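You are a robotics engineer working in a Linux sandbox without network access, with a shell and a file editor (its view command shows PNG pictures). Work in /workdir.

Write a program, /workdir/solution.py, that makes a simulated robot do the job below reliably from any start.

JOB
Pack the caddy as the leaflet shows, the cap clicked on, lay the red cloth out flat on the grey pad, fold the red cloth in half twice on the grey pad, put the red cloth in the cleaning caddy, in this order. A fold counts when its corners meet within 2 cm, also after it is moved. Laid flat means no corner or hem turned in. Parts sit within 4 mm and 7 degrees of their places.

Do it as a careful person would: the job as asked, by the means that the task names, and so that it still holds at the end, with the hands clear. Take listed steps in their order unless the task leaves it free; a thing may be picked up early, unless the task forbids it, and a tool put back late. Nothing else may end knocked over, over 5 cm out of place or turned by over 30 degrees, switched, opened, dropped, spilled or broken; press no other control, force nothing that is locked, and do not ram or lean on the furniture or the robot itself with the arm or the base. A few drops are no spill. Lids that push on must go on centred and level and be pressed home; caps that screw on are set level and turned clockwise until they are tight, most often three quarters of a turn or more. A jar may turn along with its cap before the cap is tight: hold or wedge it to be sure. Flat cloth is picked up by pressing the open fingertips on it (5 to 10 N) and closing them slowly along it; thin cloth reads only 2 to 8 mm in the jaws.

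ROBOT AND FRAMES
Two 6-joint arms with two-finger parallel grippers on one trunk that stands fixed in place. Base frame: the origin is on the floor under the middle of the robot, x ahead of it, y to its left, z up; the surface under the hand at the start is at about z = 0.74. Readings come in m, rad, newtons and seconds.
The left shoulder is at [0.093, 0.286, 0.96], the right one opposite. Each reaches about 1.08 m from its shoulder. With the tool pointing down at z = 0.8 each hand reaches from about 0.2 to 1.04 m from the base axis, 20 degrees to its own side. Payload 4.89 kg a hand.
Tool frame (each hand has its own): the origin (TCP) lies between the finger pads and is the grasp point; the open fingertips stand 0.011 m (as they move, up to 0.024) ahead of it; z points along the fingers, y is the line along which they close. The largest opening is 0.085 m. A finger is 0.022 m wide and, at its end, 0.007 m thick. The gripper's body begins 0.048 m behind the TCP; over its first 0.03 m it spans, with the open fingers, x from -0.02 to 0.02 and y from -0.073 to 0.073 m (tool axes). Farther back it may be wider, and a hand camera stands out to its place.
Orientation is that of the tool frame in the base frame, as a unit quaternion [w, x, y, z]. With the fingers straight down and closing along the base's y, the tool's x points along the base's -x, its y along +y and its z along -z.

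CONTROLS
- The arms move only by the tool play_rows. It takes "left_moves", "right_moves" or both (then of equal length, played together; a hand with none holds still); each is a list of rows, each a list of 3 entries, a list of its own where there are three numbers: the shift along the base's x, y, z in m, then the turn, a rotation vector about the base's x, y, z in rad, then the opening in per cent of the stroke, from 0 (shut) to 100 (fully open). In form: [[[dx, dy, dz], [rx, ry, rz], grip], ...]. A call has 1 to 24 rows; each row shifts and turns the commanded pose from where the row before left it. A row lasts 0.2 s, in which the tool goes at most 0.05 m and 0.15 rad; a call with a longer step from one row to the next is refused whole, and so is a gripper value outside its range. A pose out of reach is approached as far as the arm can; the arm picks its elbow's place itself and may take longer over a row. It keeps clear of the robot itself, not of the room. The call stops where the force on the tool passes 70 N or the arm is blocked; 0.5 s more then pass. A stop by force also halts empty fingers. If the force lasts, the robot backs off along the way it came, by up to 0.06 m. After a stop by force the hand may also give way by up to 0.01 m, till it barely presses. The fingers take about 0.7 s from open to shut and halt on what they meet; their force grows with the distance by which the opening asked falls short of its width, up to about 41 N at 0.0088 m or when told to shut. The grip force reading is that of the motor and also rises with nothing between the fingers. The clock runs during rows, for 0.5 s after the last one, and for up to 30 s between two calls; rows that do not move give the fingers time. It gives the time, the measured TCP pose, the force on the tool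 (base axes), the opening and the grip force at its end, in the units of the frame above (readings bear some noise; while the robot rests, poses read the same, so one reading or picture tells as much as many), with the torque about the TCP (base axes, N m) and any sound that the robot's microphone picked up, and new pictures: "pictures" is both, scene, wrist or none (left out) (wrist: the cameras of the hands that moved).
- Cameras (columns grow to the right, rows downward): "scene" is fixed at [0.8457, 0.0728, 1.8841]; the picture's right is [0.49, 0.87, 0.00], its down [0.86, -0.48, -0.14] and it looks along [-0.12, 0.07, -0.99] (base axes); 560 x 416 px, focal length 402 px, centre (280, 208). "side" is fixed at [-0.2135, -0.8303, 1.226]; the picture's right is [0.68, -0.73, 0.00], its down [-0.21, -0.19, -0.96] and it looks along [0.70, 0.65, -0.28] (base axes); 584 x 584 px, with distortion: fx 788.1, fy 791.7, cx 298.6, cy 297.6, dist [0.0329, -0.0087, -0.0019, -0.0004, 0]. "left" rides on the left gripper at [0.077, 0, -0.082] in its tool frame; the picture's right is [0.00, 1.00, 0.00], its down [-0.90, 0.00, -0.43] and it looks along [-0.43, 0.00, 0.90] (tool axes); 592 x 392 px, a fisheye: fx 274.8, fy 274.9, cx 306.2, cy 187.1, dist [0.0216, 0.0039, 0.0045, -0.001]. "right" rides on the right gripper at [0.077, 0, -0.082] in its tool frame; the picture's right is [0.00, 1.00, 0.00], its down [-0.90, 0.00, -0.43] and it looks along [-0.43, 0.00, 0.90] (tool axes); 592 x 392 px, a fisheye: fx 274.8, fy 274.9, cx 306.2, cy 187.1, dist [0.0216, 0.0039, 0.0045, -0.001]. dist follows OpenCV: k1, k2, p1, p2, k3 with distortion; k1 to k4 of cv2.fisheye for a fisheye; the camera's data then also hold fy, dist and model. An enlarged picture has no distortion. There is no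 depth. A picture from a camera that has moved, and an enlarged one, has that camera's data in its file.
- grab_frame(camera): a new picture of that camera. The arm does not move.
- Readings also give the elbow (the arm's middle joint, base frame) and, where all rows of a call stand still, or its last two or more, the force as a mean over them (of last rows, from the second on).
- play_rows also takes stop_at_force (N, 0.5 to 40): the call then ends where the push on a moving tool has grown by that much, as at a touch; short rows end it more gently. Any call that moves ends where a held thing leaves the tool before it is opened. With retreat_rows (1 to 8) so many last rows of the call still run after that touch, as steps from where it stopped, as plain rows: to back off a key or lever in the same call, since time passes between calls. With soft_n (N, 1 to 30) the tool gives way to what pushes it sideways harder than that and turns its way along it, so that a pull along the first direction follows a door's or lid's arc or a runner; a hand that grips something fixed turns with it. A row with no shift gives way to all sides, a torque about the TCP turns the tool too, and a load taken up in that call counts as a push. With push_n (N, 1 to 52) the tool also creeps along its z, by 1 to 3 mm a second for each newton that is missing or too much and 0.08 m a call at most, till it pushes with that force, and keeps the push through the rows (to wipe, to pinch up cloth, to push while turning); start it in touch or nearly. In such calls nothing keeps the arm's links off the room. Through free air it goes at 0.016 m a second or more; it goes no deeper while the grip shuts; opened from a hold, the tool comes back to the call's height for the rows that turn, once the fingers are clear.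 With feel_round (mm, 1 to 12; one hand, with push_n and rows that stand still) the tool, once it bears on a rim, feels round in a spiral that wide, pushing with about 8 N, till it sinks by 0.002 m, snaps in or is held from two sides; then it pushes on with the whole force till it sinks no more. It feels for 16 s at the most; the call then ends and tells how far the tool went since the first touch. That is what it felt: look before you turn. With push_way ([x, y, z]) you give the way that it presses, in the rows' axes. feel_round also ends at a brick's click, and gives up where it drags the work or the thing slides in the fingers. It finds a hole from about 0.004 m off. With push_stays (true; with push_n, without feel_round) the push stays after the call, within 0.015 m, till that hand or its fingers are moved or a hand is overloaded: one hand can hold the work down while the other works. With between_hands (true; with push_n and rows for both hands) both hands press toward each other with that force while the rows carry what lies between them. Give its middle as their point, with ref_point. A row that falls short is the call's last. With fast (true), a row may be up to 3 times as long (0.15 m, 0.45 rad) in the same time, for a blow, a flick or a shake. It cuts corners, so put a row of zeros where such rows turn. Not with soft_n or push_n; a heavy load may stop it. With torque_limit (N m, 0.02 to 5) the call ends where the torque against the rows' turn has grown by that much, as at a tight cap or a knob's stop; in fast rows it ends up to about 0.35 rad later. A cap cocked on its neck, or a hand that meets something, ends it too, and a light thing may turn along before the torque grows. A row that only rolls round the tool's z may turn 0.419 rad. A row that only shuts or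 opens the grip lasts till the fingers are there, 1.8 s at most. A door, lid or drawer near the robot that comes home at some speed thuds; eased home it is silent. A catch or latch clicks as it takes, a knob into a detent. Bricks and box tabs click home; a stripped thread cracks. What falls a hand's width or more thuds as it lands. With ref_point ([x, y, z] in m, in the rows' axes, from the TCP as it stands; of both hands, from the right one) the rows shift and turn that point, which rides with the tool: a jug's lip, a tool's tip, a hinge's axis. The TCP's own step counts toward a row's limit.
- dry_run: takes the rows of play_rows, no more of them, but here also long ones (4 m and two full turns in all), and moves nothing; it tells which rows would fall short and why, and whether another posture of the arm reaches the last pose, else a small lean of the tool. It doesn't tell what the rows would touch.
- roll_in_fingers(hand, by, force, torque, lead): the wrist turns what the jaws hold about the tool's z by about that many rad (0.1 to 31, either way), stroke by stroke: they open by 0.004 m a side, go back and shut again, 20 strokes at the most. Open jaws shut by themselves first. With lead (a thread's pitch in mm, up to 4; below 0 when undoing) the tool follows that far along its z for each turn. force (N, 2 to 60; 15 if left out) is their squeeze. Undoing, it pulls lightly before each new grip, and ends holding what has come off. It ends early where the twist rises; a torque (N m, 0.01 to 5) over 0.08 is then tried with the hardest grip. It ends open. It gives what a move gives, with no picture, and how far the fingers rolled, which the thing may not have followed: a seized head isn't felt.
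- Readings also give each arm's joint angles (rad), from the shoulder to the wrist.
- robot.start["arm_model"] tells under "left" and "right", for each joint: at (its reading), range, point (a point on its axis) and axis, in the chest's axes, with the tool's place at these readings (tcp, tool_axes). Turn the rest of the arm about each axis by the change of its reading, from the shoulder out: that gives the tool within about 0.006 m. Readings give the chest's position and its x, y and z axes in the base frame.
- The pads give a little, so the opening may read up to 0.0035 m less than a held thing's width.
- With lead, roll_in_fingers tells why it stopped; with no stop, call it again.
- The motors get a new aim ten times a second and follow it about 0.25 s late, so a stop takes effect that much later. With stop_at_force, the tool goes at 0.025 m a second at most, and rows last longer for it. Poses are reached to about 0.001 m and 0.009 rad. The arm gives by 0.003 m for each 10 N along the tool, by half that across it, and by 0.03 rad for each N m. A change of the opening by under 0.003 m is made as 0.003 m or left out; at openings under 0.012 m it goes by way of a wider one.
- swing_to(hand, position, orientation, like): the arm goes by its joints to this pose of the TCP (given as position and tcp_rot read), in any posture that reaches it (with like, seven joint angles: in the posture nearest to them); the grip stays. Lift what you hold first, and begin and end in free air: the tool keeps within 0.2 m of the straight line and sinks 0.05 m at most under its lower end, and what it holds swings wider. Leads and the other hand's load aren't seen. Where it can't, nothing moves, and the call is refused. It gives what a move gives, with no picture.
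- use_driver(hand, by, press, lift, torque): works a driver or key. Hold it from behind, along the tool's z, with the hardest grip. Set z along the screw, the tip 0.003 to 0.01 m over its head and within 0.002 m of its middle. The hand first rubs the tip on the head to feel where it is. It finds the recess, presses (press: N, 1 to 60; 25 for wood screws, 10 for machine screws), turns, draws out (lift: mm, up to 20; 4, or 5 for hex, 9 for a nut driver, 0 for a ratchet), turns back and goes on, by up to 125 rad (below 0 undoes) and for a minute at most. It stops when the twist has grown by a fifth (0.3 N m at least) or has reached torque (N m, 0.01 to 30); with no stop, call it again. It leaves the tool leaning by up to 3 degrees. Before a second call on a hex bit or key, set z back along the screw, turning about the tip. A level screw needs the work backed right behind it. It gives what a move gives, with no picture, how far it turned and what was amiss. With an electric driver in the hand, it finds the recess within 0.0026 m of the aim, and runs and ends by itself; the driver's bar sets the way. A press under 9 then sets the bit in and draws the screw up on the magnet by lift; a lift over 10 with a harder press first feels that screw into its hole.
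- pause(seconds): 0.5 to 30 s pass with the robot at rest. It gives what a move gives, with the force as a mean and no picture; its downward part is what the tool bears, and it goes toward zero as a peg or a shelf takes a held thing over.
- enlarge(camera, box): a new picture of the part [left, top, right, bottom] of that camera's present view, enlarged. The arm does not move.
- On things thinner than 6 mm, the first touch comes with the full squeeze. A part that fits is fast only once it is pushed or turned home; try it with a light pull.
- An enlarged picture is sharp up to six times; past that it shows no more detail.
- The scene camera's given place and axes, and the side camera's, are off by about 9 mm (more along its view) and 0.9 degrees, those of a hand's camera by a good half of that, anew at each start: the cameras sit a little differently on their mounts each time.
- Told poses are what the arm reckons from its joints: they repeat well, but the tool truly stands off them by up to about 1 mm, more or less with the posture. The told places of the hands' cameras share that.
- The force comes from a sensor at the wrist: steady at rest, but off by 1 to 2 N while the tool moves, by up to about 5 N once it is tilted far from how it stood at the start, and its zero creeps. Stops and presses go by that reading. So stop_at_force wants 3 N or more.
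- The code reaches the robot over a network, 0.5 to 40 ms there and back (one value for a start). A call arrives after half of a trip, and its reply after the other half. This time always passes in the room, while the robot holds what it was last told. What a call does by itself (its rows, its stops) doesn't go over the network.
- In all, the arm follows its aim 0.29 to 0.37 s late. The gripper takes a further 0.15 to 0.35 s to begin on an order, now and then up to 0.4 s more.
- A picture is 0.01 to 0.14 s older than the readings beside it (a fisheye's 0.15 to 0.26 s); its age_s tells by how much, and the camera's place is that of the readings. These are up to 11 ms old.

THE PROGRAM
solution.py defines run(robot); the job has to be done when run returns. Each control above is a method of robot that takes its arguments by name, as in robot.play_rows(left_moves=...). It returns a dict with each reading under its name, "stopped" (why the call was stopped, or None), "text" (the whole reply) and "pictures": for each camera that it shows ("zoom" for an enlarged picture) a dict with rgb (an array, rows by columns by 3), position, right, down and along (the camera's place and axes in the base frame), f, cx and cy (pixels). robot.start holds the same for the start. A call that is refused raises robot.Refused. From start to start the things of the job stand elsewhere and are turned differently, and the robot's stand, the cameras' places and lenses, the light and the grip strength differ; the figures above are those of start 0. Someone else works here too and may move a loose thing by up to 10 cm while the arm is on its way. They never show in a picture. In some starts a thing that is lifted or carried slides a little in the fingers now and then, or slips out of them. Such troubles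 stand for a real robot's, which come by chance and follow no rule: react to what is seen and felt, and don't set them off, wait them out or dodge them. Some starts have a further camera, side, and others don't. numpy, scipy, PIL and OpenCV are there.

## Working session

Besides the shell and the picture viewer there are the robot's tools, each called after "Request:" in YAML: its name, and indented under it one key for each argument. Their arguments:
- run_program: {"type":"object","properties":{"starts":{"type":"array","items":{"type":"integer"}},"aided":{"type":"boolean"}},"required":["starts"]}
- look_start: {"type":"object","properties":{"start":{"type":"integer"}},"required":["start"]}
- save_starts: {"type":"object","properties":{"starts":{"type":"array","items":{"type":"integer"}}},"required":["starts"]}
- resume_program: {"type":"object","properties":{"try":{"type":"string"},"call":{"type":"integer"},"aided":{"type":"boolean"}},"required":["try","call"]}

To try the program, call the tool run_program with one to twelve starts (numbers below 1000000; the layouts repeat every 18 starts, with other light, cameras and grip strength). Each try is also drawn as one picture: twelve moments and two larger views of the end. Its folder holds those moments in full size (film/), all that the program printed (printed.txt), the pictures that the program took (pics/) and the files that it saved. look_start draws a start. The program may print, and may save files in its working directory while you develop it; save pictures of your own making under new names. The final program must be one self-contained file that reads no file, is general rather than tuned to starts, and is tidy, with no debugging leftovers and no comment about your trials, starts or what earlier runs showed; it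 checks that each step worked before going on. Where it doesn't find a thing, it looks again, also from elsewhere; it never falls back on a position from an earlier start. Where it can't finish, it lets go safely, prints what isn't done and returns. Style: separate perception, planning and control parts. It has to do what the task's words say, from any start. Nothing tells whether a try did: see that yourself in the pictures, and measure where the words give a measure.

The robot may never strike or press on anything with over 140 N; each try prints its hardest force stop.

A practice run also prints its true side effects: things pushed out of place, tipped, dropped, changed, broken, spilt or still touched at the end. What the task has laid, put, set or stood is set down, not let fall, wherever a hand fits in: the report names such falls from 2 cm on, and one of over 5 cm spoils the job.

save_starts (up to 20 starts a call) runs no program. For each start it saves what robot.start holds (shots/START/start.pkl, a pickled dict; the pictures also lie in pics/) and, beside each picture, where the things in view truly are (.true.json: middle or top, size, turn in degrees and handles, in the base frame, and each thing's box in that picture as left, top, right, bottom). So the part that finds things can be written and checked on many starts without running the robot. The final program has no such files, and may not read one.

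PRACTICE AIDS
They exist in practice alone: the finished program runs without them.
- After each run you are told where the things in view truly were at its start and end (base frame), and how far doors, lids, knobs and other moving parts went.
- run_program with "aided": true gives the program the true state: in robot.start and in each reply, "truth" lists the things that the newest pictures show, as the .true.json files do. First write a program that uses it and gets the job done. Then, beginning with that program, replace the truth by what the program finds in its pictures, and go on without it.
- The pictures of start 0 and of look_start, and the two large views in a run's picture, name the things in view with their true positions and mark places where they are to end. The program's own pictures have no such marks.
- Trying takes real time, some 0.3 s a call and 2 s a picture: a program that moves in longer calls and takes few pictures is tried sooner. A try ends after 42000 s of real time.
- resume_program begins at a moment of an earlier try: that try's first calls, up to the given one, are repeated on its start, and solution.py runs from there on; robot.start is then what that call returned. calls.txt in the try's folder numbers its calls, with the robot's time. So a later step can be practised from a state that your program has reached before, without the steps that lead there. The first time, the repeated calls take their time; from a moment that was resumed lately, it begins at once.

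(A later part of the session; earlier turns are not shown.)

```bash
cd /workdir/dev; cat src/80_fold.py src/90_job.py
```

```text
# ======================================================================================
# Control: spreading, folding and stowing the cloth
# ======================================================================================

PINCH_FORCE = 7.0
# Least openings of the shut jaws with one layer of cloth pinched up between them, and with two.
ONE_LAYER, TWO_LAYERS = 0.0017, 0.0031


class Pincher:
    """Takes hold of cloth, carries it and lets it go."""

    def __init__(self, rig, room):
        self.rig, self.room = rig, room
        self.planner = ClothPlanner(rig.arms, room)

    def holding(self, hand):
        return self.rig.asked[hand] == 0.0 and 0.0012 < self.rig.gap(hand) < 0.03

    def follow(self, steps, gaps=None, **options):
        """Takes the hands through a list of holds; returns the last."""
        path = self.planner.path(steps, 0.0 if gaps is None else gaps)
        self.rig.move(path, None if gaps is None else dict.fromkeys(path, gaps), **options)
        return steps[-1]

    def carry(self, steps, **options):
        """The same with the cloth in the fingers."""
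        holds = self.follow(steps, **options)
        if not all(map(self.holding, holds)):
            raise Trouble("the cloth has slipped from the fingers")
        return holds

    def press(self, hand, force):
        """Lowers the hand from just over the cloth till it pushes on it."""
        rig = self.rig
        idle = rig.force(hand)[2]
        for _ in range(3):
            rig.grip({hand: rig.asked[hand]}, rows=6, push_n=force, push_way=[0, 0, -1])
            if rig.force(hand)[2] - idle > 0.65 * force:
                break
        log("  press", hand, balance(rig, hand))  #D

    def pinch(self, holds, least=ONE_LAYER):
        """Presses the open fingertips on the cloth, shuts them along it and lifts it a little."""
        rig, empty, lifted = self.rig, list(holds), {}
        for hand in sorted(holds, key=lambda h: -holds[h].p[0]):
            rig.travel(hand, holds[hand].opened().pose(PINCH_GAP).raised(PINCH_HOVER), PINCH_GAP)
        for gap in PINCH_GAP + np.array([0.0, 0.006, 0.012]):
            for hand in empty:
                pose = holds[hand].opened().pose(gap)
                if gap > PINCH_GAP:
                    rig.move({hand: pose.raised(PINCH_HOVER)}, {hand: gap}, step=0.01)
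                rig.move({hand: pose.raised(0.006)}, step=0.01, stop_at_force=5.0)
                self.press(hand, PINCH_FORCE)
            self.gather({hand: holds[hand] for hand in empty}, gap)
            lifted.update({h: holds[h].at(Hold.of(rig.pose(h)).p + 0.018 * UP) for h in empty})
            try:
                rig.move({h: lifted[h].pose() for h in empty}, step=0.005)
            except Stopped:
                rig.rest()
            pinched(rig, holds)  #D
            empty = [hand for hand in holds if rig.gap(hand) < least]
            if not empty:
                return lifted
        raise Trouble("the fingers did not catch the cloth")

    def gather(self, holds, gap):
        """Shuts the pressed fingers slowly, rubbing a little; they rise as they grow longer."""
        rig, parts = self.rig, np.minimum(np.arange(1, 14) / 10, 1.0)
        gaps = np.where(gap * (1 - parts) > 0.012, gap * (1 - parts), 0.0)
        rise = finger_reach(0.0) - finger_reach(gap) - 0.0008
        rig.play({h: [rig.pose(h).shifted(t * (hold.draw * hold.line + rise * UP)
                                          + 0.0006 * (i % 2) * heading(hold.yaw)) for i, t in enumerate(parts)]
                  for h, hold in holds.items()}, dict.fromkeys(holds, gaps))

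    def pinch_doubled(self, carry, lead):
        """One hand raises a ridge from the spine; the other takes that ridge by both of its layers."""
        rig, holds, second = self.rig, carry.start, other_hand(lead)
        way = inward(holds)[lead]
        nip = holds[second].shifted(P["tip"] * UP).pose()
        rig.travel(second, rig.arms[second].drawn_in(nip.shifted(0.05 * UP + 0.04 * way)), P["gap2"])
        self.pinch({lead: holds[lead]}, TWO_LAYERS)
        rig.move({lead: holds[lead].shifted(P["ridge"] * UP + 0.012 * way).pose()}, step=0.008)
        rig.move({second: [nip.raised(0.04), nip]}, step=0.01)
        tipshot(rig, [second], "open", 0, 0.14)  #D
        rig.grip({second: 0.0})
        pinched(rig, holds)  #D
        level = self.follow([shifted(carry.level(), P["ridge"] * UP)], step=0.008)
        pinched(rig, holds)  #D
        if min(map(rig.gap, holds)) < TWO_LAYERS - 0.0003:
            raise Trouble("the fingers did not catch both layers")
        return level

    def unpinch(self, holds, widest=PINCH_GAP):
        """Opens the fingers on the cloth as they were shut, which smooths the pinch out, and lifts them."""
        for gap in np.arange(widest, 0.013, -0.008):
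            opened = {h: hold.toward(hold.opened(), gap / PINCH_GAP) for h, hold in holds.items()}
            if self.planner.allows(opened, gap):
                break
        self.follow([holds] + course(holds, opened, 7), np.maximum(gap * np.minimum(np.arange(2, 10) / 7, 1.0), 0.012))
        self.withdraw(opened)

    def withdraw(self, holds):
        """Lifts the empty hands; the robot may take the end of their push for a loss, and stop."""
        gap = max(self.rig.asked[hand] for hand in holds)
        try:
            self.follow([shifted(holds, PINCH_HOVER * UP)], [gap])
        except Stopped:
            self.follow([shifted(holds, PINCH_HOVER * UP)], [gap])

    def free_hands(self):
        """Frees the hands after trouble; cloth that hangs from one of them is laid on the pad."""
        rig, pad = self.rig, self.room.pad
        holder = next((hand for hand in HANDS if self.holding(hand)
                       and rig.pose(hand).p[2] > pad.p[2] + 0.07), None)
        for hand in HANDS:
            if hand != holder and not rig.parked(hand):
                rig.grip({hand: max(rig.gap(hand), 0.03)})
                rig.move({hand: rig.arms[hand].drawn_in(rig.pose(hand).raised(0.05))})
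                rig.park(hand)
        if holder:
            try:
                self.follow(self.planner.trailing({holder: Hold.of(rig.pose(holder))}))
            finally:
                self.unpinch({holder: Hold.of(rig.pose(holder))})


class Folder(Pincher):
    """Lays the cloth flat, folds it and stows it, and looks at it after each step."""

    def __init__(self, rig, room, survey):
        super().__init__(rig, room)
        self.survey = survey

    def inspect(self):
        sheet = self.survey.cloth()
        self.planner = ClothPlanner(self.rig.arms, self.room)
        inspected(self, sheet)  #D
        return sheet

    def lay_flat(self):
        """Lifts the cloth and lays it down again till it lies flat on the pad; returns its Quad."""
        pad, shunned, best, stalls = self.room.pad, None, 0.0, 0
        for _ in range(16):
            sheet = self.inspect()
            quad = Quad(sheet) if sheet.share > 0.9 else None
            try:
                if quad and not quad.flaw([]):
                    if np.abs(pad.inverse().apply(quad.corners)[:, :2]).max() < Pad.SIDE / 2 - 0.002:
                        return quad
                    self.slide(quad, int(np.argmax(np.array(quad.outs) @ (pad.p - quad.middle))))
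                    continue
                stalls = stalls + 1 if sheet.share < best + 0.03 else 0
                best = max(best, sheet.share)
                grabs = opening_grabs(sheet, quad, shunned)
                first = (stalls if not quad else 0 if stalls % 2 == 0 else (stalls + 1) // 2 % 4) % max(len(grabs), 1)
                grab = next(filter(self.open_out, grabs[first:] + grabs[:first]), None)
                if grab is None:
                    raise Trouble("the hands cannot reach the cloth")
                if len(grab.places) == 1:
                    shunned, best = pad.apply([-0.06, 0.27, 0.0]), 0.0
            except Trouble as trouble:
                log("TROUBLE", trouble)  #D
                self.free_hands()
        raise Trouble("the cloth does not lie flat")

    def open_out(self, grab):
        """Lifts the cloth by a grab and lays it down again; tells whether the hands could reach it."""
        alone = len(grab.places) == 1
        carry = self.planner.hauling(grab) if alone else self.planner.spreading(grab)
        if carry:
            planned(self, carry)  #D
            holds = self.pinch(carry.start)
            if alone:
                self.unpinch(self.carry(self.planner.trailing(holds)))
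            else:
                self.lay_out(grab, carry, self.stretch(carry, holds))
        return carry is not None

    def stretch(self, carry, holds):
        """Takes the pinched cloth aloft and draws it taut; returns how far apart the hands then are."""
        rig = self.rig
        span = min(np.linalg.norm(holds["left"].p - holds["right"].p) - 0.002, 0.26)
        holds = self.carry(course(holds, carry.aloft(spanned(carry.end, span)), 20, 0.5))
        if not 0.22 < span < 0.25:
            rig.rest()
            apart = course(holds, spanned(holds, 0.42), int((0.42 - span) / 0.005))
            self.carry([holds] + list(itertools.takewhile(self.planner.allows, apart)), stop_at_force=3.0)
            span = np.linalg.norm(Hold.of(rig.pose("left")).p - Hold.of(rig.pose("right")).p) - 0.003
        hung(rig, span)  #D
        return span

    def lay_out(self, grab, carry, span):
        """Trails the hanging cloth over the pad and lets it go, if it is long enough past the table's edge."""
        end = shifted(spanned(carry.end, span), max(span / 2 - 0.15, 0.0) * self.room.pad.R[:, 1])
        hang = 0.252 + min(grab.unseen / 3, 0.06)
        high, touching, trailing = carry.aloft(end), carry.aloft(end, hang), carry.hanging(end, 0.2, hang - 0.035)
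        low = self.carry(course(high, touching, 4) + course(touching, trailing, 7)
                         + course(trailing, shifted(end, 0.012 * UP), 13))
        middle = self.survey.cloth_middle() if grab.drape else None
        log("  extent", middle is not None and round((middle_of(low) - middle) @ carry.way, 3))  #D
        if middle is not None and (middle_of(low) - middle) @ carry.way > 0.105:
            self.unpinch(self.carry(course(low, self.planner.beyond_brink(end, 0.035), 7)))
            self.slide(Quad(self.inspect()), 0)
        else:
            self.unpinch(self.carry(course(low, end, 2)))

    def slide(self, quad, edge):
        """Draws the cloth by this edge to the pad's middle, under the shut fingertips."""
        rig, steps = self.rig, self.planner.sliding(quad, edge)
        for hand, pose in self.planner.poses(shifted(steps[0], PINCH_HOVER * UP)).items():
            rig.travel(hand, pose, 0.0)
        self.follow(course(shifted(steps[0], PINCH_HOVER * UP), shifted(steps[0], 0.005 * UP), 3))
        for hand in HANDS:
            self.press(hand, 4.0)
        depth = {h: (Hold.of(rig.pose(h)).p[2] - steps[0][h].p[2]) * UP for h in HANDS}
        steps = [{h: hold.shifted(depth[h]) for h, hold in holds.items()} for holds in steps]
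        self.withdraw(self.follow(steps + steps[-1:]))

    def fold(self, quad, spine=None):
        """Folds the cloth in half, across the spine of an earlier fold; returns its Quad and its new spine."""
        carry = self.planner.folding(quad, spine)
        if carry is None:
            raise Trouble("the hands cannot reach the cloth's middle line")
        planned(self, carry)  #D
        if spine is None:
            holds = self.pinch(carry.start)
        else:
            holds = self.pinch_doubled(carry, max(HANDS, key=lambda h: carry.start[h].p @ quad.outs[spine]))
        steps = self.planner.doubling(carry, holds)
        for n, tag in ((22, "up"), (14, "comb")): self.carry(steps[:n]); shot(self.rig, tag, middle_of(steps[n - 1]) - 0.05 * UP); steps = steps[n:]  #D
        holds = self.carry(steps)
        shot(self.rig, "down", middle_of(holds) - 0.05 * carry.way)  #D
        self.rig.grip(dict.fromkeys(holds, 0.022))
        ahead, rise = P["rel1" if spine is None else "rel2"]
        past = shifted(holds, ahead * carry.way + rise * UP)
        self.withdraw(self.follow(course(holds, past, 6), [0.022] * 6))
        edge = round(bearing(carry.way) / (math.pi / 2)) % 4
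        quad = Quad(self.inspect())
        flaw = quad.flaw([edge] if spine is None else [0, 1])
        log("FOLD", 1 + (spine is not None), flaw, corner_spread(self.rig)); checkpoint(self.rig, "fold%d" % (1 + (spine is not None)))  #D
        if quad.sheet.share < (0.55 if spine is None else 0.3): return quad, edge  #D
        if flaw:
            raise Trouble("the fold is not neat: " + flaw)
        return quad, edge

    def stow(self, quad, spine):
        """Lays the folded cloth in the caddy's tray."""
        carry = self.planner.stowing(quad, spine)
        if carry is None:
            raise Trouble("the hand cannot take the folded cloth to the tray")
        planned(self, carry)  #D
        holds = self.carry(self.planner.ferrying(carry, self.pinch(carry.start, TWO_LAYERS)))
        shot(self.rig, "ferry", self.rig.pose("right").p - 0.08 * UP)  #D
        hanging = Box(Pose(holds["right"].p - 0.08 * UP), (0.2, 0.2, 0.18), is_round=True)
        carry.end = shifted(carry.end, self.survey.track_caddy(hanging))
        self.planner = ClothPlanner(self.rig.arms, self.room)
        holds = self.carry(self.planner.bedding(carry, holds))
        shot(self.rig, "down", self.room.caddy.apply(Caddy.TRAY_MIDDLE))  #D
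        self.unpinch(holds, 0.024 if carry.way[0] > 0.5 else PINCH_GAP)
        sheet = self.inspect()
        shot(self.rig, "stowed", self.room.caddy.apply(Caddy.TRAY_MIDDLE))  #D
        log("STOWED", corner_spread(self.rig))  #D
        if np.abs(self.room.caddy.inverse().apply(sheet.outline) - Caddy.TRAY_MIDDLE)[:, :2].max() > 0.12:
            raise Trouble("the cloth does not lie inside the tray")
# ======================================================================================
# The job
# ======================================================================================

class Job:
    """Takes the steps in their order, and keeps the list of what is still to do."""

    CLOTH_STEPS = ["lay the cloth flat", "fold it once", "fold it again", "put it in the caddy"]

    def __init__(self, robot):
        room = Room()
        self.rig = Rig(robot, room)
        self.survey = Survey(self.rig, room)
        self.packer = Packer(self.rig, room, self.survey)
        self.folder = Folder(self.rig, room, self.survey)
        self.to_do = ["pack the " + part.name for part in PARTS] + self.CLOTH_STEPS

    def work(self):
        self.survey.begin()
        checkpoint(self.rig, "begin")  #D
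        for part in PARTS:
            self.survey.overview()
            self.packer.pack(part)
            self.to_do.pop(0)
            checkpoint(self.rig, part.name.split()[-1])  #D
        for _ in range(4):
            self.to_do = list(self.CLOTH_STEPS)
            try:
                return self.see_to_cloth()
            except Trouble as trouble:
                print("Starting afresh with the cloth, as %s." % trouble)
                log("TROUBLE afresh", trouble)  #D
                self.folder.free_hands()
        raise Trouble("the cloth does not come out right")

    def see_to_cloth(self):
        quad, spine = self.folder.lay_flat(), None
        checkpoint(self.rig, "flat")  #D
        for _ in range(2):
            self.to_do.pop(0)
            quad, spine = self.folder.fold(quad, spine)
        self.to_do.pop(0)
        self.folder.stow(quad, spine)
        self.to_do.pop(0)

    def let_go(self):
        """Sets down what the hands hold and takes them clear, as far as that can be done."""
        worker = self.packer if len(self.to_do) > len(self.CLOTH_STEPS) else self.folder
        for step in (worker.free_hands, self.rig.park):
            try:
                step()
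            except Trouble as trouble:
                print("While letting go: %s." % trouble)


def run(robot):
    debug_start(robot)  #D
    job = Job(robot)
    try:
        job.work()
    except Trouble as trouble:
        log("GIVING UP", trouble)  #D
        print("Giving up, as %s." % trouble)
        job.let_go()
    except Exception: log(traceback.format_exc())  #D
    print("Not done: %s." % ", ".join(job.to_do) if job.to_do else "The job is done.")
```

```bash
cd /workdir/dev; cat src/60_holds.py
```

```text
# ======================================================================================
# Planning: pinches of the cloth, and the ways along which it is carried
# ======================================================================================

SIDES = {"left": 1.0, "right": -1.0}
PINCH_GAP, PINCH_HOVER = 0.042, 0.04
P = dict(deep=0.025, tip=0.016, gap2=0.06, ridge=0.07, slope=0.42, comb=1, rel1=(0.045, -0.003), rel2=(0.04, 0.012), stow="x", ends=0)  #D


class Hold:
    """Where a hand's shut fingertips are, the hand's yaw, and its tilt as a rotation vector.

    draw is how far the hand goes along its closing line while the jaws shut on the cloth.
    """

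    def __init__(self, point, yaw, tilt=(0.0, 0.0, 0.0), draw=0.0):
        self.p, self.yaw, self.tilt, self.draw = np.array(point, float), yaw, np.array(tilt, float), draw

    @classmethod
    def of(cls, pose):
        axis = np.cross(-UP, pose.R[:, 2])
        tilt = unit(axis) * math.atan2(np.linalg.norm(axis), -pose.R[2, 2])
        hold = cls(pose.p, bearing(-(turn(-tilt) @ pose.R)[:, 0]), tilt)
        return hold.shifted(pose.p - hold.pose().p)

    @property
    def line(self):
        return heading(self.yaw + math.pi / 2)

    def at(self, point):
        return Hold(point, self.yaw, self.tilt, self.draw)

    def shifted(self, shift):
        return self.at(self.p + shift)

    def tilted(self, tilt):
        return Hold(self.p, self.yaw, self.tilt + tilt, self.draw)

    def opened(self):
        return self.shifted(-self.draw * self.line)

    def toward(self, other, part):
        return Hold(self.p + part * (other.p - self.p), self.yaw + part * (other.yaw - self.yaw),
                    self.tilt + part * (other.tilt - self.tilt), other.draw)

    def pose(self, gap=0.0):
        """The tool's pose, with the lowest edge of its fingertips at the hold's height."""
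        R = turn(self.tilt) @ tool_axes(self.yaw)
        dip = 0.009 * abs(R[2, 0]) + (gap / 2 + 0.003) * abs(R[2, 1])
        return Pose(self.p - finger_reach(gap) * R[:, 2] + dip * UP, R)


def shifted(holds, shift):
    return {hand: hold.shifted(shift) for hand, hold in holds.items()}


def middle_of(holds):
    return np.mean([hold.p for hold in holds.values()], axis=0)


def inward(holds):
    """For each hand the level direction toward the other; none for a hand that works alone."""
    return {hand: unit(at_height(middle_of(holds) - hold.p, 0.0)) for hand, hold in holds.items()}


def spanned(holds, span):
    """Two holds, this far apart about their middle."""
    return {h: holds[h].at(middle_of(holds) - span / 2 * way) for h, way in inward(holds).items()}


def course(start, end, count, rise=1.0):
    """Holds from start to end, two hands as if joined by a rod; a rise over 1 changes height late."""
    first, last = middle_of(start), middle_of(end)

    def hold(hand, t):
        a, b = (start[hand].p - first)[:2], (end[hand].p - last)[:2]
        arm = (1 - t) * np.linalg.norm(a) + t * np.linalg.norm(b)
        point = first + t * (last - first) + arm * heading(bearing(a) + t * wrap(bearing(b) - bearing(a)))
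        return start[hand].toward(end[hand], t).at(at_height(point, start[hand].toward(end[hand], t ** rise).p[2]))

    return [{hand: hold(hand, t) for hand in start} for t in np.arange(1, count + 1) / count]


class Pinch:
    """Where the open fingers are set, the heading along which they close, and the price of a lean.

    The hand keeps the tilt lean all the way; it has the tilt slope only while it takes hold.
    """

    def __init__(self, point, line, cost=0.0, upright=3.0, lean=np.zeros(3), slope=np.zeros(3)):
        self.p, self.line, self.cost, self.upright, self.lean, self.slope = point, line, cost, upright, lean, slope


class Grab:
    """One or two places by which to lift the cloth, each with the pinches that would do there.

    The cloth lies toward body from them; unseen is how much of the held hem may lie beyond them unseen.
    A pinch leaves a pleat, which falls open if it is let go over the table's edge: that is to drape.
    """

    def __init__(self, places, body=None, unseen=0.0, drape=False):
        self.places, self.body, self.unseen, self.drape = places, body, unseen, drape


def hem_grab(sheet, hem):
    """Holds near the ends of a hem, best with the fingers closing across it."""
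    places = []
    for along, end in ((0.03, 1.0), (hem.length - 0.03, -1.0)):
        point, out = hem.at(along)
        places.append([Pinch(point - inset * out, bearing(out) + end * skew, cost)
                       for inset, skew, cost in ((0.029, 0.0, 0.0), (0.029, math.pi / 4, 3.0),
                                                 (0.032, -math.pi / 4, 4.0), (0.016, math.pi / 2, 5.0))])
    return Grab(places, np.cross(UP, unit(places[1][0].p - places[0][0].p)),
                max(CLOTH_SIDE - hem.length, 0.0), hem.length > 0.22 and sheet.share > 0.45)


def tip_grab(sheet, tips):
    """Holds just inside tips of the outline, with both fingers on the cloth; None if there is no room."""
    middle, places = sheet.outline.mean(0), []
    for tip in tips:
        inside = unit(np.mean([p for p in sheet.outline if np.linalg.norm(p - tip) < 0.06], axis=0) - tip)
        pinches = [Pinch(tip + inset * inside, bearing(inside) + skew, 40 * inset)
                   for inset in (0.03, 0.04, 0.055) for skew in np.array([0, 2, 1, -1]) * math.pi / 4]
        places.append([pinch for pinch in pinches if sheet.depth(
            pinch.p + np.outer([0.025, 0.0, -0.025], heading(pinch.line))).min() > 0.002][:5])
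    body = np.cross(UP, unit(tips[-1] - tips[0]))
    return Grab(places, body * math.copysign(1.0, body @ (middle - tips[0]))) if all(places) else None


def opening_grabs(sheet, quad, shunned):
    """Ways to lift the cloth so that it opens: by a hem, else by its two ends, else by one corner.

    Of cloth that is all but flat, and so has a quad, the hems at its bluntest corners come first.
    """
    hems = sheet.hems()
    if quad:
        hems.sort(key=lambda hem: -np.square(quad.blunt) @ (cdist(quad.corners, hem.line).min(1) < 0.09))
    long = [hem for hem in hems if hem.merit > 0.08 and hem.length > 0.16]
    short = [hem_grab(sheet, hem) for hem in hems if hem not in long and hem.merit > 0.055 and hem.length > 0.12]
    ends = [tip_grab(sheet, sheet.ends())] if sheet.share < 0.7 else []
    grabs = [hem_grab(sheet, hem) for hem in long] + (ends + short if P["ends"] else short + ends)
    return list(filter(None, grabs + [tip_grab(sheet, [tip]) for tip in sheet.tips(shunned)[:2]]))


class Carry:
    """A plan for the cloth: the holds at which it is pinched and let go, and the way it is laid."""

    def __init__(self, cost, start, end, way):
        self.cost, self.start, self.end, self.way = cost, start, end, way

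    def hanging(self, holds, back, height):
        """Upright holds this far short of the given ones, and this much higher."""
        return {h: hold.shifted(height * UP - back * self.way).tilted(-hold.tilt) for h, hold in holds.items()}

    def aloft(self, holds, height=0.335):
        """The holds from which the whole hanging cloth is laid."""
        return self.hanging(holds, 0.31, height)

    def level(self):
        """The holds at the start, tilted only as they are at the end."""
        return {h: Hold(hold.p, hold.yaw, self.end[h].tilt @ turn(UP * (self.end[h].yaw - hold.yaw)), hold.draw)
                for h, hold in self.start.items()}

    def leaning(self, holds, angle):
        """The holds with the wrists ahead of the fingertips by this angle."""
        return {h: hold.tilted(angle * np.cross(UP, self.way)) for h, hold in holds.items()}


class ClothPlanner:
    """Finds postures in which the hands hold the cloth, clear of the room and of each other."""

    def __init__(self, arms, room):
        self.arms, self.room = arms, room
        self.boxes = Boxes(room.boxes(cloth=False))

    def options(self, hand, hold, level, upright):
        """(cost, hold, balls) for each lean that the hand can take; level keeps both fingertips down."""
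        arm, options = self.arms[hand], []
        axes = [(0.0, hold.line)] + ([] if level else [(1.5, heading(hold.yaw))])
        for (cost, axis), lean in itertools.product(axes, np.arange(-0.72, 0.73, 0.09)):
            leaning = hold.tilted(lean * axis)
            shut, wide = leaning.pose(), leaning.opened().pose(PINCH_GAP)
            if arm.reaches(shut, 0.012) and arm.reaches(wide.raised(PINCH_HOVER), 0.008):
                free = self.boxes.gap(arm.balls(wide, PINCH_GAP))
                if free > 0.004:
                    options.append((cost + upright * lean ** 2 + 40 * max(0.015 - free, 0.0), leaning,
                                    arm.balls(shut, 0.02)))
        return sorted(options, key=lambda option: option[0])

    @staticmethod
    def together(options):
        """The cheapest of the hands' options that leave room for each other: its cost and holds."""
        for choice in sorted(itertools.product(*options.values()), key=lambda c: sum(o[0] for o in c)):
            if len(choice) == 1 or ball_gap(choice[0][2], choice[1][2]) > 0.012:
                return sum(o[0] for o in choice), {h: o[1] for h, o in zip(options, choice)}
        return np.inf, None

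    def carries(self, pinches, motion, way, cost=0.0):
        """The cheapest ways to pinch the cloth and to let it go after a motion, which is a Pose."""
        swing, choices = bearing(motion.R[:, 0]), {}
        steady = (inward({hand: options[0] for hand, options in pinches.items()}) if len(pinches) > 1
                  else dict.fromkeys(pinches, -way @ motion.R))
        for hand in pinches:
            arm, choices[hand] = self.arms[hand], []
            for pinch, side in itertools.product(pinches[hand], (1, -1)):
                start = Hold(pinch.p, pinch.line + side * math.pi / 2, pinch.lean + pinch.slope)
                start.draw = PINCH_GAP / 2 * start.line @ steady[hand]
                start.p += start.draw * start.line
                end = Hold(motion.apply(start.p), start.yaw + swing, motion.R @ pinch.lean, start.draw)
                roll = arm.roll(start.pose()) - swing + wrap(arm.outward(end.p) - arm.outward(start.p))
                if abs(roll) < arm.roll_limit - 0.3:
                    first, last = (self.options(hand, hold, hold is start, pinch.upright) for hold in (start, end))
                    if first and last:
                        choices[hand].append((pinch.cost + first[0][0] + last[0][0], pinch.cost, first, last))
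        carries = []
        for choice in sorted(itertools.product(*choices.values()), key=lambda c: sum(o[0] for o in c)):
            if len(carries) > 2 and sum(o[0] for o in choice) > min(c.cost for c in carries) - cost:
                break
            a, start = self.together({h: o[2] for h, o in zip(choices, choice)})
            b, end = self.together({h: o[3] for h, o in zip(choices, choice)}) if start else (a, None)
            if end:
                carries.append(Carry(cost + a + b + sum(o[1] for o in choice), start, end, way))
        return carries

    def feasible(self, carries, steps):
        """The cheapest carry for which the hands can follow the holds that steps(carry) gives."""
        return next((carry for carry in sorted(carries, key=lambda c: c.cost)[:12]
                     if all(map(self.allows, steps(carry)))), None)

    def allows(self, holds, gap=0.0):
        try:
            return bool(self.poses(holds, gap))
        except Trouble:
            return False

    def spreading(self, grab):
        """How to lift the cloth by a grab and lay it toward the robot, with the same face up if possible."""
        pad, points = self.room.pad, np.array([place[0].p for place in grab.places])
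        goal = pad.apply([-0.13 - min(grab.unseen / 4, 0.025), 0.005 + min(grab.unseen / 2, 0.055), 0.002])
        way = -pad.R[:, 0]
        for body in (grab.body, -grab.body):
            swing = wrap(bearing(-way) - bearing(body))
            if abs(swing) < 2.0:
                R = turn(UP * swing)
                order = 1 if (R @ (points[0] - points[1])) @ pad.R[:, 1] > 0 else -1
                carry = self.feasible(
                    self.carries(dict(zip(HANDS, grab.places[::order])), Pose(goal - R @ points.mean(0), R), way),
                    lambda c: course(c.start, c.aloft(c.end), 10, 0.5) + course(c.aloft(c.end), c.end, 6)
                    + [self.beyond_brink(c.end, 0.035)])
                if carry:
                    carry.flip = body is not grab.body  #D
                    return carry
        return None

    def beyond_brink(self, holds, distance):
        """The holds, shifted toward the robot till they are this far past the table's edge."""
        pad = self.room.pad
        return shifted(holds, -(pad.inverse().apply(middle_of(holds))[0] + self.room.brink + distance) * pad.R[:, 0])

    def sliding(self, quad, edge):
        """The holds by which the shut fingertips draw the cloth, by this edge, to the pad's middle."""
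        out, sheet = quad.outs[edge], quad.sheet
        now = Pose(at_height(quad.midpoint(edge), self.room.pad.p[2]), turn(UP * bearing(out)))
        breadth = now.inverse().apply(sheet.outline)[:, 1]
        goal = self.room.pad @ Pose(np.zeros(3), turn(UP * edge * math.pi / 2))
        motion = goal @ Pose([CLOTH_SIDE / 2, -(breadth.min() + breadth.max()) / 2, 0.0]) @ now.inverse()
        points = []
        for side in (1, -1):
            line = now.apply([[-0.022 - run, side * (quad.lengths[edge] / 2 - 0.035 - run / 2), 0.0]
                              for run in np.arange(0.0, 0.1, 0.005)])
            points.append(line[np.argmax(sheet.depth(line) > 0.016)])
        points.sort(key=lambda point: -point[1] - 0.3 * point[0])
        for order, yaw in itertools.product((1, -1), (0.0, 0.6, -0.6, 1.5)):
            start = {h: Hold(point, SIDES[h] * yaw) for h, point in zip(HANDS, points[::order])}
            end = {h: Hold(motion.apply(hold.p), hold.yaw + bearing(motion.R[:, 0])) for h, hold in start.items()}
            steps = [start] + course(start, end, 14)
            if all(map(self.allows, steps)):
                return steps
        raise Trouble("the hands have no room to slide the cloth")

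    def hauling(self, grab):
        """How one hand lifts the cloth by a grab and trails it over the pad."""
        carries, pinches = [], grab.places[0]
        for hand, cost in (("left", 0.0), ("right", 1.0)):
            carries += self.carries({hand: pinches}, Pose(np.zeros(3)), np.zeros(3), cost)
        return self.feasible(carries, lambda c: self.trailing(c.start))

    def trailing(self, holds):
        """The holds by which one hand takes the cloth aloft and lays it across the pad."""
        pad, (hand, hold), arms = self.room.pad, next(iter(holds.items())), self.arms
        last = pad.apply([-0.06, 0.27 if hand == "left" else 0.2, 0.006])
        first = pad.apply([0.05, -0.08, 0.42])
        high, end = ({hand: Hold(point, hold.yaw + arms[hand].outward(point) - arms[hand].outward(hold.p))}
                     for point in (first, last))
        up = {hand: hold.shifted(0.2 * UP).tilted(-hold.tilt)}
        return course(holds, up, 7) + course(up, high, 12, 0.6) + course(high, high, 2) + course(high, end, 22)

    def folding(self, quad, spine):
        """How to lift the cloth by its middle line, across an earlier fold's spine, and lay it doubled."""
        pad, carries = self.room.pad, []
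        comb = spine is not None or P["comb"]
        way = pad.R[:, 0] if comb else -pad.R[:, 1]
        goal = pad.apply([np.clip(0.8 - pad.p[0], -0.012, 0.02), 0.012, 0.006] if comb else [0.0, -0.045, 0.006])
        for edge in range(4) if spine is None else ((spine + 1) % 4, (spine + 3) % 4):
            sides = [(edge - 1) % 4, (edge + 1) % 4]
            ends = np.array([quad.midpoint(side) for side in sides])
            middle, out, pinches = ends.mean(0), np.cross(unit(ends[1] - ends[0]), UP), []
            for end, side in zip(ends, sides):
                away = unit(end - middle)
                inset, lean, slope = ((0.017, 0.0, 0.0) if spine is None else (0.012, 0.14, 0.0) if side == spine
                                      else (P["deep"], 0.14, P["slope"]))
                pinches.append([Pinch(end - inset * away, bearing(out), 0.0, 3.0 if spine is None else 15.0,
                                      lean * np.cross(UP, away), slope * np.cross(UP, away))])
            swing = wrap(bearing(way) - bearing(out))
            if abs(swing) < 2.0:
                R = turn(UP * swing)
                for order in (1, -1):
                    carries += self.carries(dict(zip(HANDS, pinches[::order])), Pose(goal - R @ middle, R), way, abs(swing))
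        return self.feasible(carries, lambda c: self.doubling(c, c.level())
                             + [shifted(c.leaning(c.end, 0.5), 0.05 * way)])

    def doubling(self, carry, holds):
        """The holds by which the pinched middle line rises, goes back and draws its flaps over the table's edge."""
        up, end = shifted(carry.level(), 0.165 * UP), carry.leaning(carry.end, 0.5)
        if carry.way[0] < 0.5:
            back = shifted(carry.end, 0.16 * UP - 0.36 * carry.way)
            low, mid = shifted(back, -0.022 * UP), shifted(back, -0.06 * UP + 0.18 * carry.way)
            return course(holds, up, 8) + course(up, back, 14) + course(back, low, 3) + course(low, mid, 12) + course(mid, end, 14, 1.2)
        back = shifted(self.beyond_brink(carry.end, 0.06), 0.16 * UP)
        low = shifted(back, -0.125 * UP)
        over = carry.leaning(shifted(low, 0.14 * carry.way - 0.012 * UP), 0.5)
        return (course(holds, up, 8) + course(up, back, 14) + course(back, low, 7)
                + course(low, over, 10) + course(over, end, 9))

    def stowing(self, quad, spine):
        """How to lift the folded cloth by the edge that is its spine and lay it in the tray."""
        caddy, out, carries = self.room.caddy, quad.outs[spine], []
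        pinch = Pinch(quad.midpoint(spine) - 0.012 * out, bearing(out), slope=0.08 * np.cross(UP, out))
        for cost, way, goal in ((P["stow"] != "x", [1.0, 0.0, 0.0], [0.008, 0.0, 0.014]),
                                (P["stow"] == "x", [0.0, -1.0, 0.0], [-0.031, -0.05, 0.014])):
            R = turn(UP * (bearing(caddy.R @ way) - bearing(out)))
            carries += self.carries({"right": [pinch]}, Pose(caddy.apply(goal) - R @ pinch.p, R), caddy.R @ way, 10 * cost)
        return self.feasible(carries, lambda c: self.ferrying(c, c.start) + self.bedding(c, self.ferrying(c, c.start)[-1]))

    def before_tray(self, carry):
        """The holds at which the folded cloth hangs against the outside of the caddy's wall."""
        if carry.way[0] > 0.5:
            return shifted(self.beyond_brink(carry.hanging(carry.end, 0.0, 0.0), 0.05), 0.055 * UP)
        return carry.hanging(carry.end, 0.207, 0.125)

    def ferrying(self, carry, holds):
        """The holds by which the folded cloth rises and goes over to the caddy."""
        up = shifted(holds, 0.155 * UP)
        over = {h: hold.at(at_height(hold.p, up[h].p[2] + 0.015)) for h, hold in self.before_tray(carry).items()}
        return course(holds, up, 9) + course(up, over, 15)

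    def bedding(self, carry, holds):
        """The holds by which the hanging folded cloth is drawn over the caddy's wall into the tray."""
        low = self.before_tray(carry)
        inside = carry.hanging(carry.end, 0.09, 0.05 if carry.way[0] > 0.5 else 0.07)
        end = carry.end if carry.way[0] > 0.5 else carry.leaning(carry.end, 0.25)
        return course(holds, low, 7) + course(low, inside, 11) + course(inside, end, 9)

    def poses(self, holds, gap=0.0):
        """Poses for these holds, leaning as little more as reach and room demand."""
        for apart in np.arange(0.0, 0.7, 0.06):
            poses = {}
            for (hand, hold), way in zip(holds.items(), inward(holds).values()):
                arm = self.arms[hand]
                outward = np.cross(heading(arm.outward(hold.p)), UP)
                leaning = (hold.tilted(apart * np.cross(UP, -way) + lean * outward).pose(gap)
                           for lean in np.arange(0.0, 1.2, 0.03))
                poses[hand] = next((pose for pose in leaning if arm.reaches(pose, 0.005)), None)
                if poses[hand] is None:
                    raise Trouble("the %s hand does not reach where the cloth has to go" % hand)
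            balls = [self.arms[h].balls(pose, gap) for h, pose in poses.items()]
            if min(map(self.boxes.gap, balls)) < 0.002:
                break
            if len(balls) == 1 or ball_gap(*balls) > 0.008:
                return poses
        raise Trouble("the hands have no room to carry the cloth")

    def path(self, steps, gaps=0.0):
        """For each hand, the poses for a list of holds."""
        poses = [self.poses(holds, gap) for holds, gap in zip(steps, np.broadcast_to(gaps, len(steps)))]
        return {hand: [step[hand] for step in poses] for hand in poses[0]}
```

```bash
cd /workdir/dev; cat src/00_head.py src/40_cloth.py src/70_ctl.py
```

```text
"""Pack the cleaning caddy, then spread, fold and stow the red cloth."""

import copy
import functools
import heapq
import itertools
import math

import cv2
import numpy as np
from scipy import ndimage
from scipy.spatial import ConvexHull
from scipy.spatial.distance import cdist
from scipy.spatial.transform import Rotation

HANDS = ("left", "right")
STROKE = 0.085
UP = np.array([0.0, 0.0, 1.0])


class Trouble(Exception):
    """A step cannot go on as planned."""


class Stopped(Trouble):
    """The robot ended a motion early."""
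# ======================================================================================
# Perception: the cloth
# ======================================================================================

CLOTH_SIDE = 0.296
# With no, one and two folds: by how much a side may be short or long, and the outline uneven.
TOLERANCES = ((0.008, 0.012, 0.007), (0.008, 0.013, 0.008), (0.012, 0.015, 0.012))


def disc(radius):
    return cv2.getStructuringElement(cv2.MORPH_ELLIPSE, (2 * radius + 1,) * 2)


class Edge:
    """A stretch of the cloth's outline, with a point for each millimetre and the cloth on its left."""

    def __init__(self, line, merit=0.0):
        self.line, self.merit = line, merit
        self.length = Sheet.STEP * (len(line) - 1)

    def at(self, run):
        """The point this far along, and the way out of the cloth there."""
        index = int(np.clip(run / Sheet.STEP, 0, len(self.line) - 1))
        near = self.line[max(index - 22, 0):index + 23]
        return self.line[index], np.cross(unit(near[-1] - near[0]), UP)


class Sheet:
    """The cloth as one view shows it, laid onto a level plane; share is how much of it lies open."""

    STEP = 0.001

    def __init__(self, view, centre, size, table):
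        self.plan = Plan(centre, size, self.STEP)
        self.rgb = cv2.GaussianBlur(self.plan.picture(view), (0, 0), 0.8)
        self.colours = Colours(self.rgb)
        self.seen = self.plan.seen(view) & within(table, self.plan.points, -0.004)
        self.mask = self.segment()
        self.share = self.mask.sum() * (self.STEP / CLOTH_SIDE) ** 2
        self.outline = np.zeros((0, 3))
        if self.share:
            contour = cv2.findContours(self.mask, cv2.RETR_EXTERNAL, cv2.CHAIN_APPROX_NONE)[0][0]
            self.outline = self.evenly(self.plan.point(contour[:, 0]))

    def segment(self):
        """The checks that are red or pink, and the white ones among and beside them."""
        colours = self.colours
        pink = cv2.morphologyEx((colours.pink & self.seen).astype(np.uint8), cv2.MORPH_OPEN, disc(1))
        labels, count = ndimage.label(cv2.morphologyEx(pink, cv2.MORPH_CLOSE, disc(10)))
        sizes = np.bincount(labels.ravel(), minlength=2)[1:]
        if sizes.max() * self.STEP ** 2 < 0.001:
            return np.zeros_like(pink)
        core = ndimage.binary_fill_holes(labels == 1 + sizes.argmax()).astype(np.uint8)
        weight = (core & pink).astype(np.float32)
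        red = self.rgb[..., 0]
        usual = cv2.blur(red * weight, (61, 61)) / (cv2.blur(weight, (61, 61)) + 1e-6)
        white = ((red > 0.72 * usual) & (colours.redness > -0.1) & ~colours.wood & ~colours.yellow
                 & (cv2.dilate(core, disc(22)) > 0) & self.seen)
        mask = cv2.morphologyEx((white | (weight > 0)).astype(np.uint8), cv2.MORPH_OPEN, disc(1))
        mask = cv2.morphologyEx(mask | cv2.erode(core, disc(5)), cv2.MORPH_CLOSE, disc(2))
        labels, _ = ndimage.label(mask)
        return ndimage.binary_fill_holes(
            labels == 1 + np.bincount(labels.ravel())[1:].argmax()).astype(np.uint8)

    def evenly(self, points):
        """A closed line, smoothed, counterclockwise and with a point for each millimetre."""
        points = ndimage.gaussian_filter1d(points, 1.2, axis=0, mode="wrap")
        if np.cross(points - points.mean(0), np.roll(points, -1, 0) - points)[:, 2].sum() < 0:
            points = points[::-1]
        points = np.vstack([points, points[:1]])
        run = np.append(0.0, np.cumsum(np.linalg.norm(np.diff(points, axis=0), axis=1)))
        return np.column_stack([np.interp(np.arange(0, run[-1], self.STEP), run, c) for c in points.T])

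    def bends(self, reach=16):
        """By how much the outline turns left round each of its points."""
        line = self.outline
        ahead, behind = np.roll(line, -reach, 0) - line, line - np.roll(line, reach, 0)
        return np.arctan2(np.cross(behind, ahead)[:, 2], (behind * ahead).sum(1))

    def alignment(self):
        """0 to 1 for each point of the outline: how well the checks run along it, as at a hem."""
        line = ndimage.gaussian_filter1d(self.outline, 6, axis=0, mode="wrap")
        inward = np.cross(UP, np.roll(line, -1, 0) - np.roll(line, 1, 0))
        inward /= np.linalg.norm(inward, axis=1, keepdims=True)
        cells = self.plan.cell(line[:, None] + np.arange(0.003, 0.0245, self.STEP)[:, None] * inward[:, None])
        strip = cv2.remap(self.colours.redness.astype(np.float32), *np.float32(cells.transpose(2, 0, 1)),
                          cv2.INTER_LINEAR)

        def along(values):
            return ndimage.uniform_filter1d(values, 43, axis=0, mode="wrap")

        base = along(strip).mean(1) ** 2
        stripes = along(strip).var(1) * np.maximum(along(strip.mean(1) ** 2) - base, 0.0)
        return 2 * np.sqrt(stripes) / (along((strip ** 2).mean(1)) - base + 1e-9)

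    def hems(self):
        """Stretches of the outline that are hems rather than folds, the best first."""
        count, bends = len(self.outline), self.bends()
        peaks = (bends == ndimage.maximum_filter1d(bends, 21, mode="wrap")) & (bends > 0.55)
        worth = np.clip(self.alignment() - 0.55, -0.2, 0.25) / 0.25
        worth[peaks & (bends > 1.15) | (bends < -1.0)] = -count
        line, peaks, hems = np.vstack([self.outline] * 3), np.flatnonzero(np.tile(peaks, 3)), []
        first, size = np.meshgrid(np.arange(count, 2 * count, 2), np.arange(60, min(300, count // 2), 2))
        early, late = line[first + 30] - line[first], line[first + size] - line[first + size - 30]
        least = 0.7 if self.share > 0.35 else 0.15
        straight = (early * late).sum(-1) > least * (early ** 2).sum(-1)
        while first.size:
            total = np.cumsum(np.tile(worth, 3))
            merits = np.where(straight, total[first + size] - total[first - 1], 0.0)
            if merits.max() < 25:
                break
            a, b = first.flat[merits.argmax()], (first + size).flat[merits.argmax()]
            worth[np.arange(a, b) % count] = -count
            a = min(peaks[(peaks > a - 36) & (peaks < a + 10)], key=lambda i: abs(i - a), default=a)
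            b = min(peaks[(peaks < b + 36) & (peaks > b - 10)], key=lambda i: abs(i - b), default=b)
            hems.append(Edge(line[a:b + 1], self.STEP * merits.max()))
        return hems

    def tips(self, shunned=None):
        """Where the outline juts out; first what looks like a corner and is far from the shunned point."""
        bends, aligned = self.bends(25), self.alignment()
        peaks = np.flatnonzero((bends == ndimage.maximum_filter1d(bends, 41, mode="wrap")) & (bends > 0.5))
        scores = np.minimum(bends, 1.6) + np.roll(aligned, 28) + np.roll(aligned, -28)
        if shunned is not None:
            scores += 10 * np.linalg.norm(self.outline - shunned, axis=1)
        return self.outline[peaks[np.argsort(-scores[peaks])]]

    def ends(self):
        """The two points of the outline that lie farthest apart."""
        points = self.outline[::3]
        return points[list(np.unravel_index(cdist(points, points).argmax(), (len(points),) * 2))]

    def depth(self, points):
        """How far inside the outline the points lie; below zero outside."""
        cells = np.clip(self.plan.cell(points).round().astype(int), 0, len(self.mask) - 1)
        return (np.where(self.mask[cells[:, 1], cells[:, 0]] > 0, 1.0, -1.0)
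                * cdist(np.asarray(points)[:, :2], self.outline[:, :2]).min(1))


class Quad:
    """Four straight edges fitted to a sheet's outline; edge i runs from corner i to the next."""

    def __init__(self, sheet):
        self.sheet, line = sheet, sheet.outline
        middle, _, angle = cv2.minAreaRect((1000 * line[:, :2]).astype(np.float32))
        middle = at_height(np.array(middle) / 1000, sheet.plan.z)
        self.outs, offsets = [], []
        for quarter in range(4):
            out = heading(wrap(math.radians(angle), math.pi / 2) + quarter * math.pi / 2)
            depth, across = (line - middle) @ out, (line - middle) @ np.cross(UP, out)
            near = (depth > 0.6 * depth.max()) & (np.abs(across) < 0.85 * np.abs(across).max())
            depth, across, weights = depth[near], across[near], np.ones(near.sum())
            for scale in (0.008, 0.004, 0.002, 0.002):
                slope, offset = np.polyfit(across, depth, 1, w=weights)
                inside = offset + slope * across - depth
                weights = 1 / (1 + (inside / np.where(inside > 0, scale, 2 * scale)) ** 2)
            self.outs.append(unit(out - slope * np.cross(UP, out)))
            offsets.append(self.outs[-1] @ (middle + offset * out))
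        self.corners = np.array([at_height(np.linalg.solve(
            [self.outs[i - 1][:2], self.outs[i][:2]], [offsets[i - 1], offsets[i]]), middle[2])
            for i in range(4)])
        self.middle = self.corners.mean(0)
        self.lengths = np.linalg.norm(np.roll(self.corners, -1, 0) - self.corners, axis=1)
        self.blunt = cdist(self.corners, line).min(1)
        inside = np.array(offsets) - line @ np.transpose(self.outs)
        self.dents = np.array([inside[inside.argmin(1) == i, i].max(initial=0.0) for i in range(4)])
        self.bulge = -inside.min()

    def midpoint(self, edge):
        return (self.corners[edge] + self.corners[(edge + 1) % 4]) / 2

    def flaw(self, folds):
        """Why this is not the whole cloth, lying neatly and folded across these edges; None if it is."""
        wanted = np.full(4, CLOTH_SIDE)
        for edge in folds:
            wanted[[(edge - 1) % 4, (edge + 1) % 4]] /= 2
        under, over, ragged = TOLERANCES[len(folds)]
        if (wanted - self.lengths).max() > under or (self.lengths - wanted).max() > over:
            return "its sides measure %s mm" % np.round(1000 * self.lengths).astype(int).tolist()
        if max(self.dents.max(), self.bulge, self.blunt.max() - 0.001) > ragged:
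            return "its outline is ragged"
        return None
# ======================================================================================
# Control: the robot's motions and senses
# ======================================================================================

ROW_SHIFT, ROW_TURN, ROWS_PER_CALL = 0.046, 0.144, 24
PARKING = {"left": Pose([0.45, 0.5, 1.05], tool_axes()), "right": Pose([0.45, -0.5, 1.05], tool_axes())}


def other_hand(hand):
    return HANDS[hand == HANDS[0]]


class Rig:
    """Keeps the newest readings, turns poses into rows and takes the pictures."""

    def __init__(self, robot, room):
        self.robot, self.room = robot, room
        self.reading = robot.start
        chest = np.array(robot.start["chest position"])
        self.arms = {h: ArmModel(robot.start["arm_model"][h], chest) for h in HANDS}
        self.cameras = {name: Camera(name, robot.start["pictures"][name],
                                     self.pose(name) if name in HANDS else None)
                        for name in HANDS + ("scene",)}
        self.asked = {h: self.gap(h) for h in HANDS}
        self.loads = dict.fromkeys(HANDS)
        self.still = True

    def pose(self, hand):
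        w, x, y, z = self.reading[hand + "_tcp_rot"]
        return Pose(self.reading[hand + "_position"], Rotation.from_quat([x, y, z, w]).as_matrix())

    def gap(self, hand):
        return self.reading[hand + "_finger_gap"]

    def force(self, hand):
        return np.array(self.reading[hand + "_wrist_force"])

    def squeeze(self, hand):
        return self.reading[hand + "_grip_force"]

    def heard(self, *sounds):
        return any(line.startswith("heard") and sound in line
                   for line in self.reading["text"].splitlines() for sound in sounds)

    def balls(self, hand):
        return self.arms[hand].balls(self.pose(hand), self.gap(hand))

    def play(self, paths, gaps=None, **options):
        """Plays one row for each pose of the hands' paths; tells whether a touch ended it."""
        count = len(next(iter(paths.values())))
        gaps = {h: np.broadcast_to((gaps or {}).get(h, self.asked[h]), count) for h in paths}
        last = {h: self.pose(h) for h in paths}
        for hand, path in paths.items():
            if not all(self.arms[hand].reaches(pose, 0.001) for pose in path):
                raise Trouble("the %s hand cannot reach along its path" % hand)
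        for first in range(0, count, ROWS_PER_CALL):
            moves = {}
            for hand, path in paths.items():
                rows = []
                for i in range(first, min(first + ROWS_PER_CALL, count)):
                    self.asked[hand] = float(np.clip(gaps[hand][i], 0.0, STROKE))
                    rows.append([(path[i].p - last[hand].p).tolist(),
                                 turn_between(last[hand].R, path[i].R).tolist(),
                                 100.0 * self.asked[hand] / STROKE])
                    last[hand] = path[i]
                moves[hand + "_moves"] = rows
            try:
                self.reading, self.still = self.robot.play_rows(**moves, **options), False
            except self.robot.Refused as refusal:
                raise Trouble("the robot refused a move: %s" % refusal) from refusal
            played(self, paths, count, options)  #D
            reason = self.reading["stopped"]
            if reason and ("as much as was asked" in reason
                           or "feel_round" in options and "left the tool" not in reason):
                return True
            if reason:
                raise Stopped(reason)
        return False

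    def move(self, goals, gaps=None, step=ROW_SHIFT, **options):
        """Moves the hands together along straight lines through their lists of poses."""
        goals = {h: [self.pose(h)] + (g if isinstance(g, list) else [g]) for h, g in goals.items()}
        paths = {h: [] for h in goals}
        for leg in range(1, len(next(iter(goals.values())))):
            count = 1
            for poses in goals.values():
                a, b = poses[leg - 1], poses[leg]
                count = max(count, math.ceil(np.linalg.norm(b.p - a.p) / step),
                            math.ceil(np.linalg.norm(turn_between(a.R, b.R)) / ROW_TURN))
            for hand, poses in goals.items():
                paths[hand] += [poses[leg - 1].toward(poses[leg], (i + 1) / count)
                                for i in range(count)]
        return self.play(paths, gaps, **options)

    def grip(self, gaps, rows=1, **options):
        """Takes the fingers to these openings, in so many rows."""
        return self.play({h: [self.pose(h)] * rows for h in gaps},
                         {h: np.linspace(self.asked[h], g, rows + 1)[1:] for h, g in gaps.items()},
                         **options)

    def travel(self, hand, goal, gap=None):
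        """Takes the hand, with what it holds, round the obstacles to the goal."""
        widest = max(self.gap(hand), gap or 0.0)
        route = plan_route(self.arms[hand], self.pose(hand), goal, widest, self.room,
                           self.balls(other_hand(hand)), self.loads[hand])
        self.move({hand: route}, None if gap is None else {hand: gap})

    def parked(self, hand):
        return np.linalg.norm(self.pose(hand).p - PARKING[hand].p) < 0.01

    def park(self, *hands):
        """Takes the hands out of each other's way and out of the scene camera's view."""
        for hand in sorted(hands or HANDS, key=lambda h: self.pose(h).p[0]):
            if not self.parked(hand):
                self.travel(hand, PARKING[hand])

    def rest(self, seconds=0.5):
        self.reading, self.still = self.robot.pause(seconds=seconds), True

    def view(self, camera, take, key):
        if not self.still:
            self.rest()
        balls = [self.balls(hand) for hand in HANDS if hand != camera]
        if camera in HANDS:
            tool, own = self.pose(camera), placed_balls(self.pose(camera), self.gap(camera))
            balls.append(own[tool.inverse().apply(own[:, :3])[:, 2] > -0.06])
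        blockers = np.vstack(balls) + [0.0, 0.0, 0.0, 0.002]
        reply = take()
        pictured(self, camera, reply)  #D
        return View(self.cameras[camera], reply["pictures"][key], blockers)

    def look(self, camera):
        return self.view(camera, lambda: self.robot.grab_frame(camera=camera), camera)

    def zoom(self, camera, point, size):
        """An enlarged view that is about this high (m) at the point."""
        own = self.cameras[camera]
        eye = (self.pose(camera) @ own.mount if camera in HANDS else own.mount) @ own.correction
        shape = np.array([1.0, 1.0]) if camera in HANDS else own.lens.size / own.lens.size[1]
        half = min(own.lens.f[0] * math.atan(size / 2 / np.linalg.norm(point - eye.p)), 190.0) * shape
        middle = np.clip(own.lens.pixels(eye.inverse().apply(point)), half, own.lens.size - half)
        box = [int(v) for v in np.concatenate([middle - half, middle + half])]
        return self.view(camera, lambda: self.robot.enlarge(camera=camera, box=box), "zoom")
```

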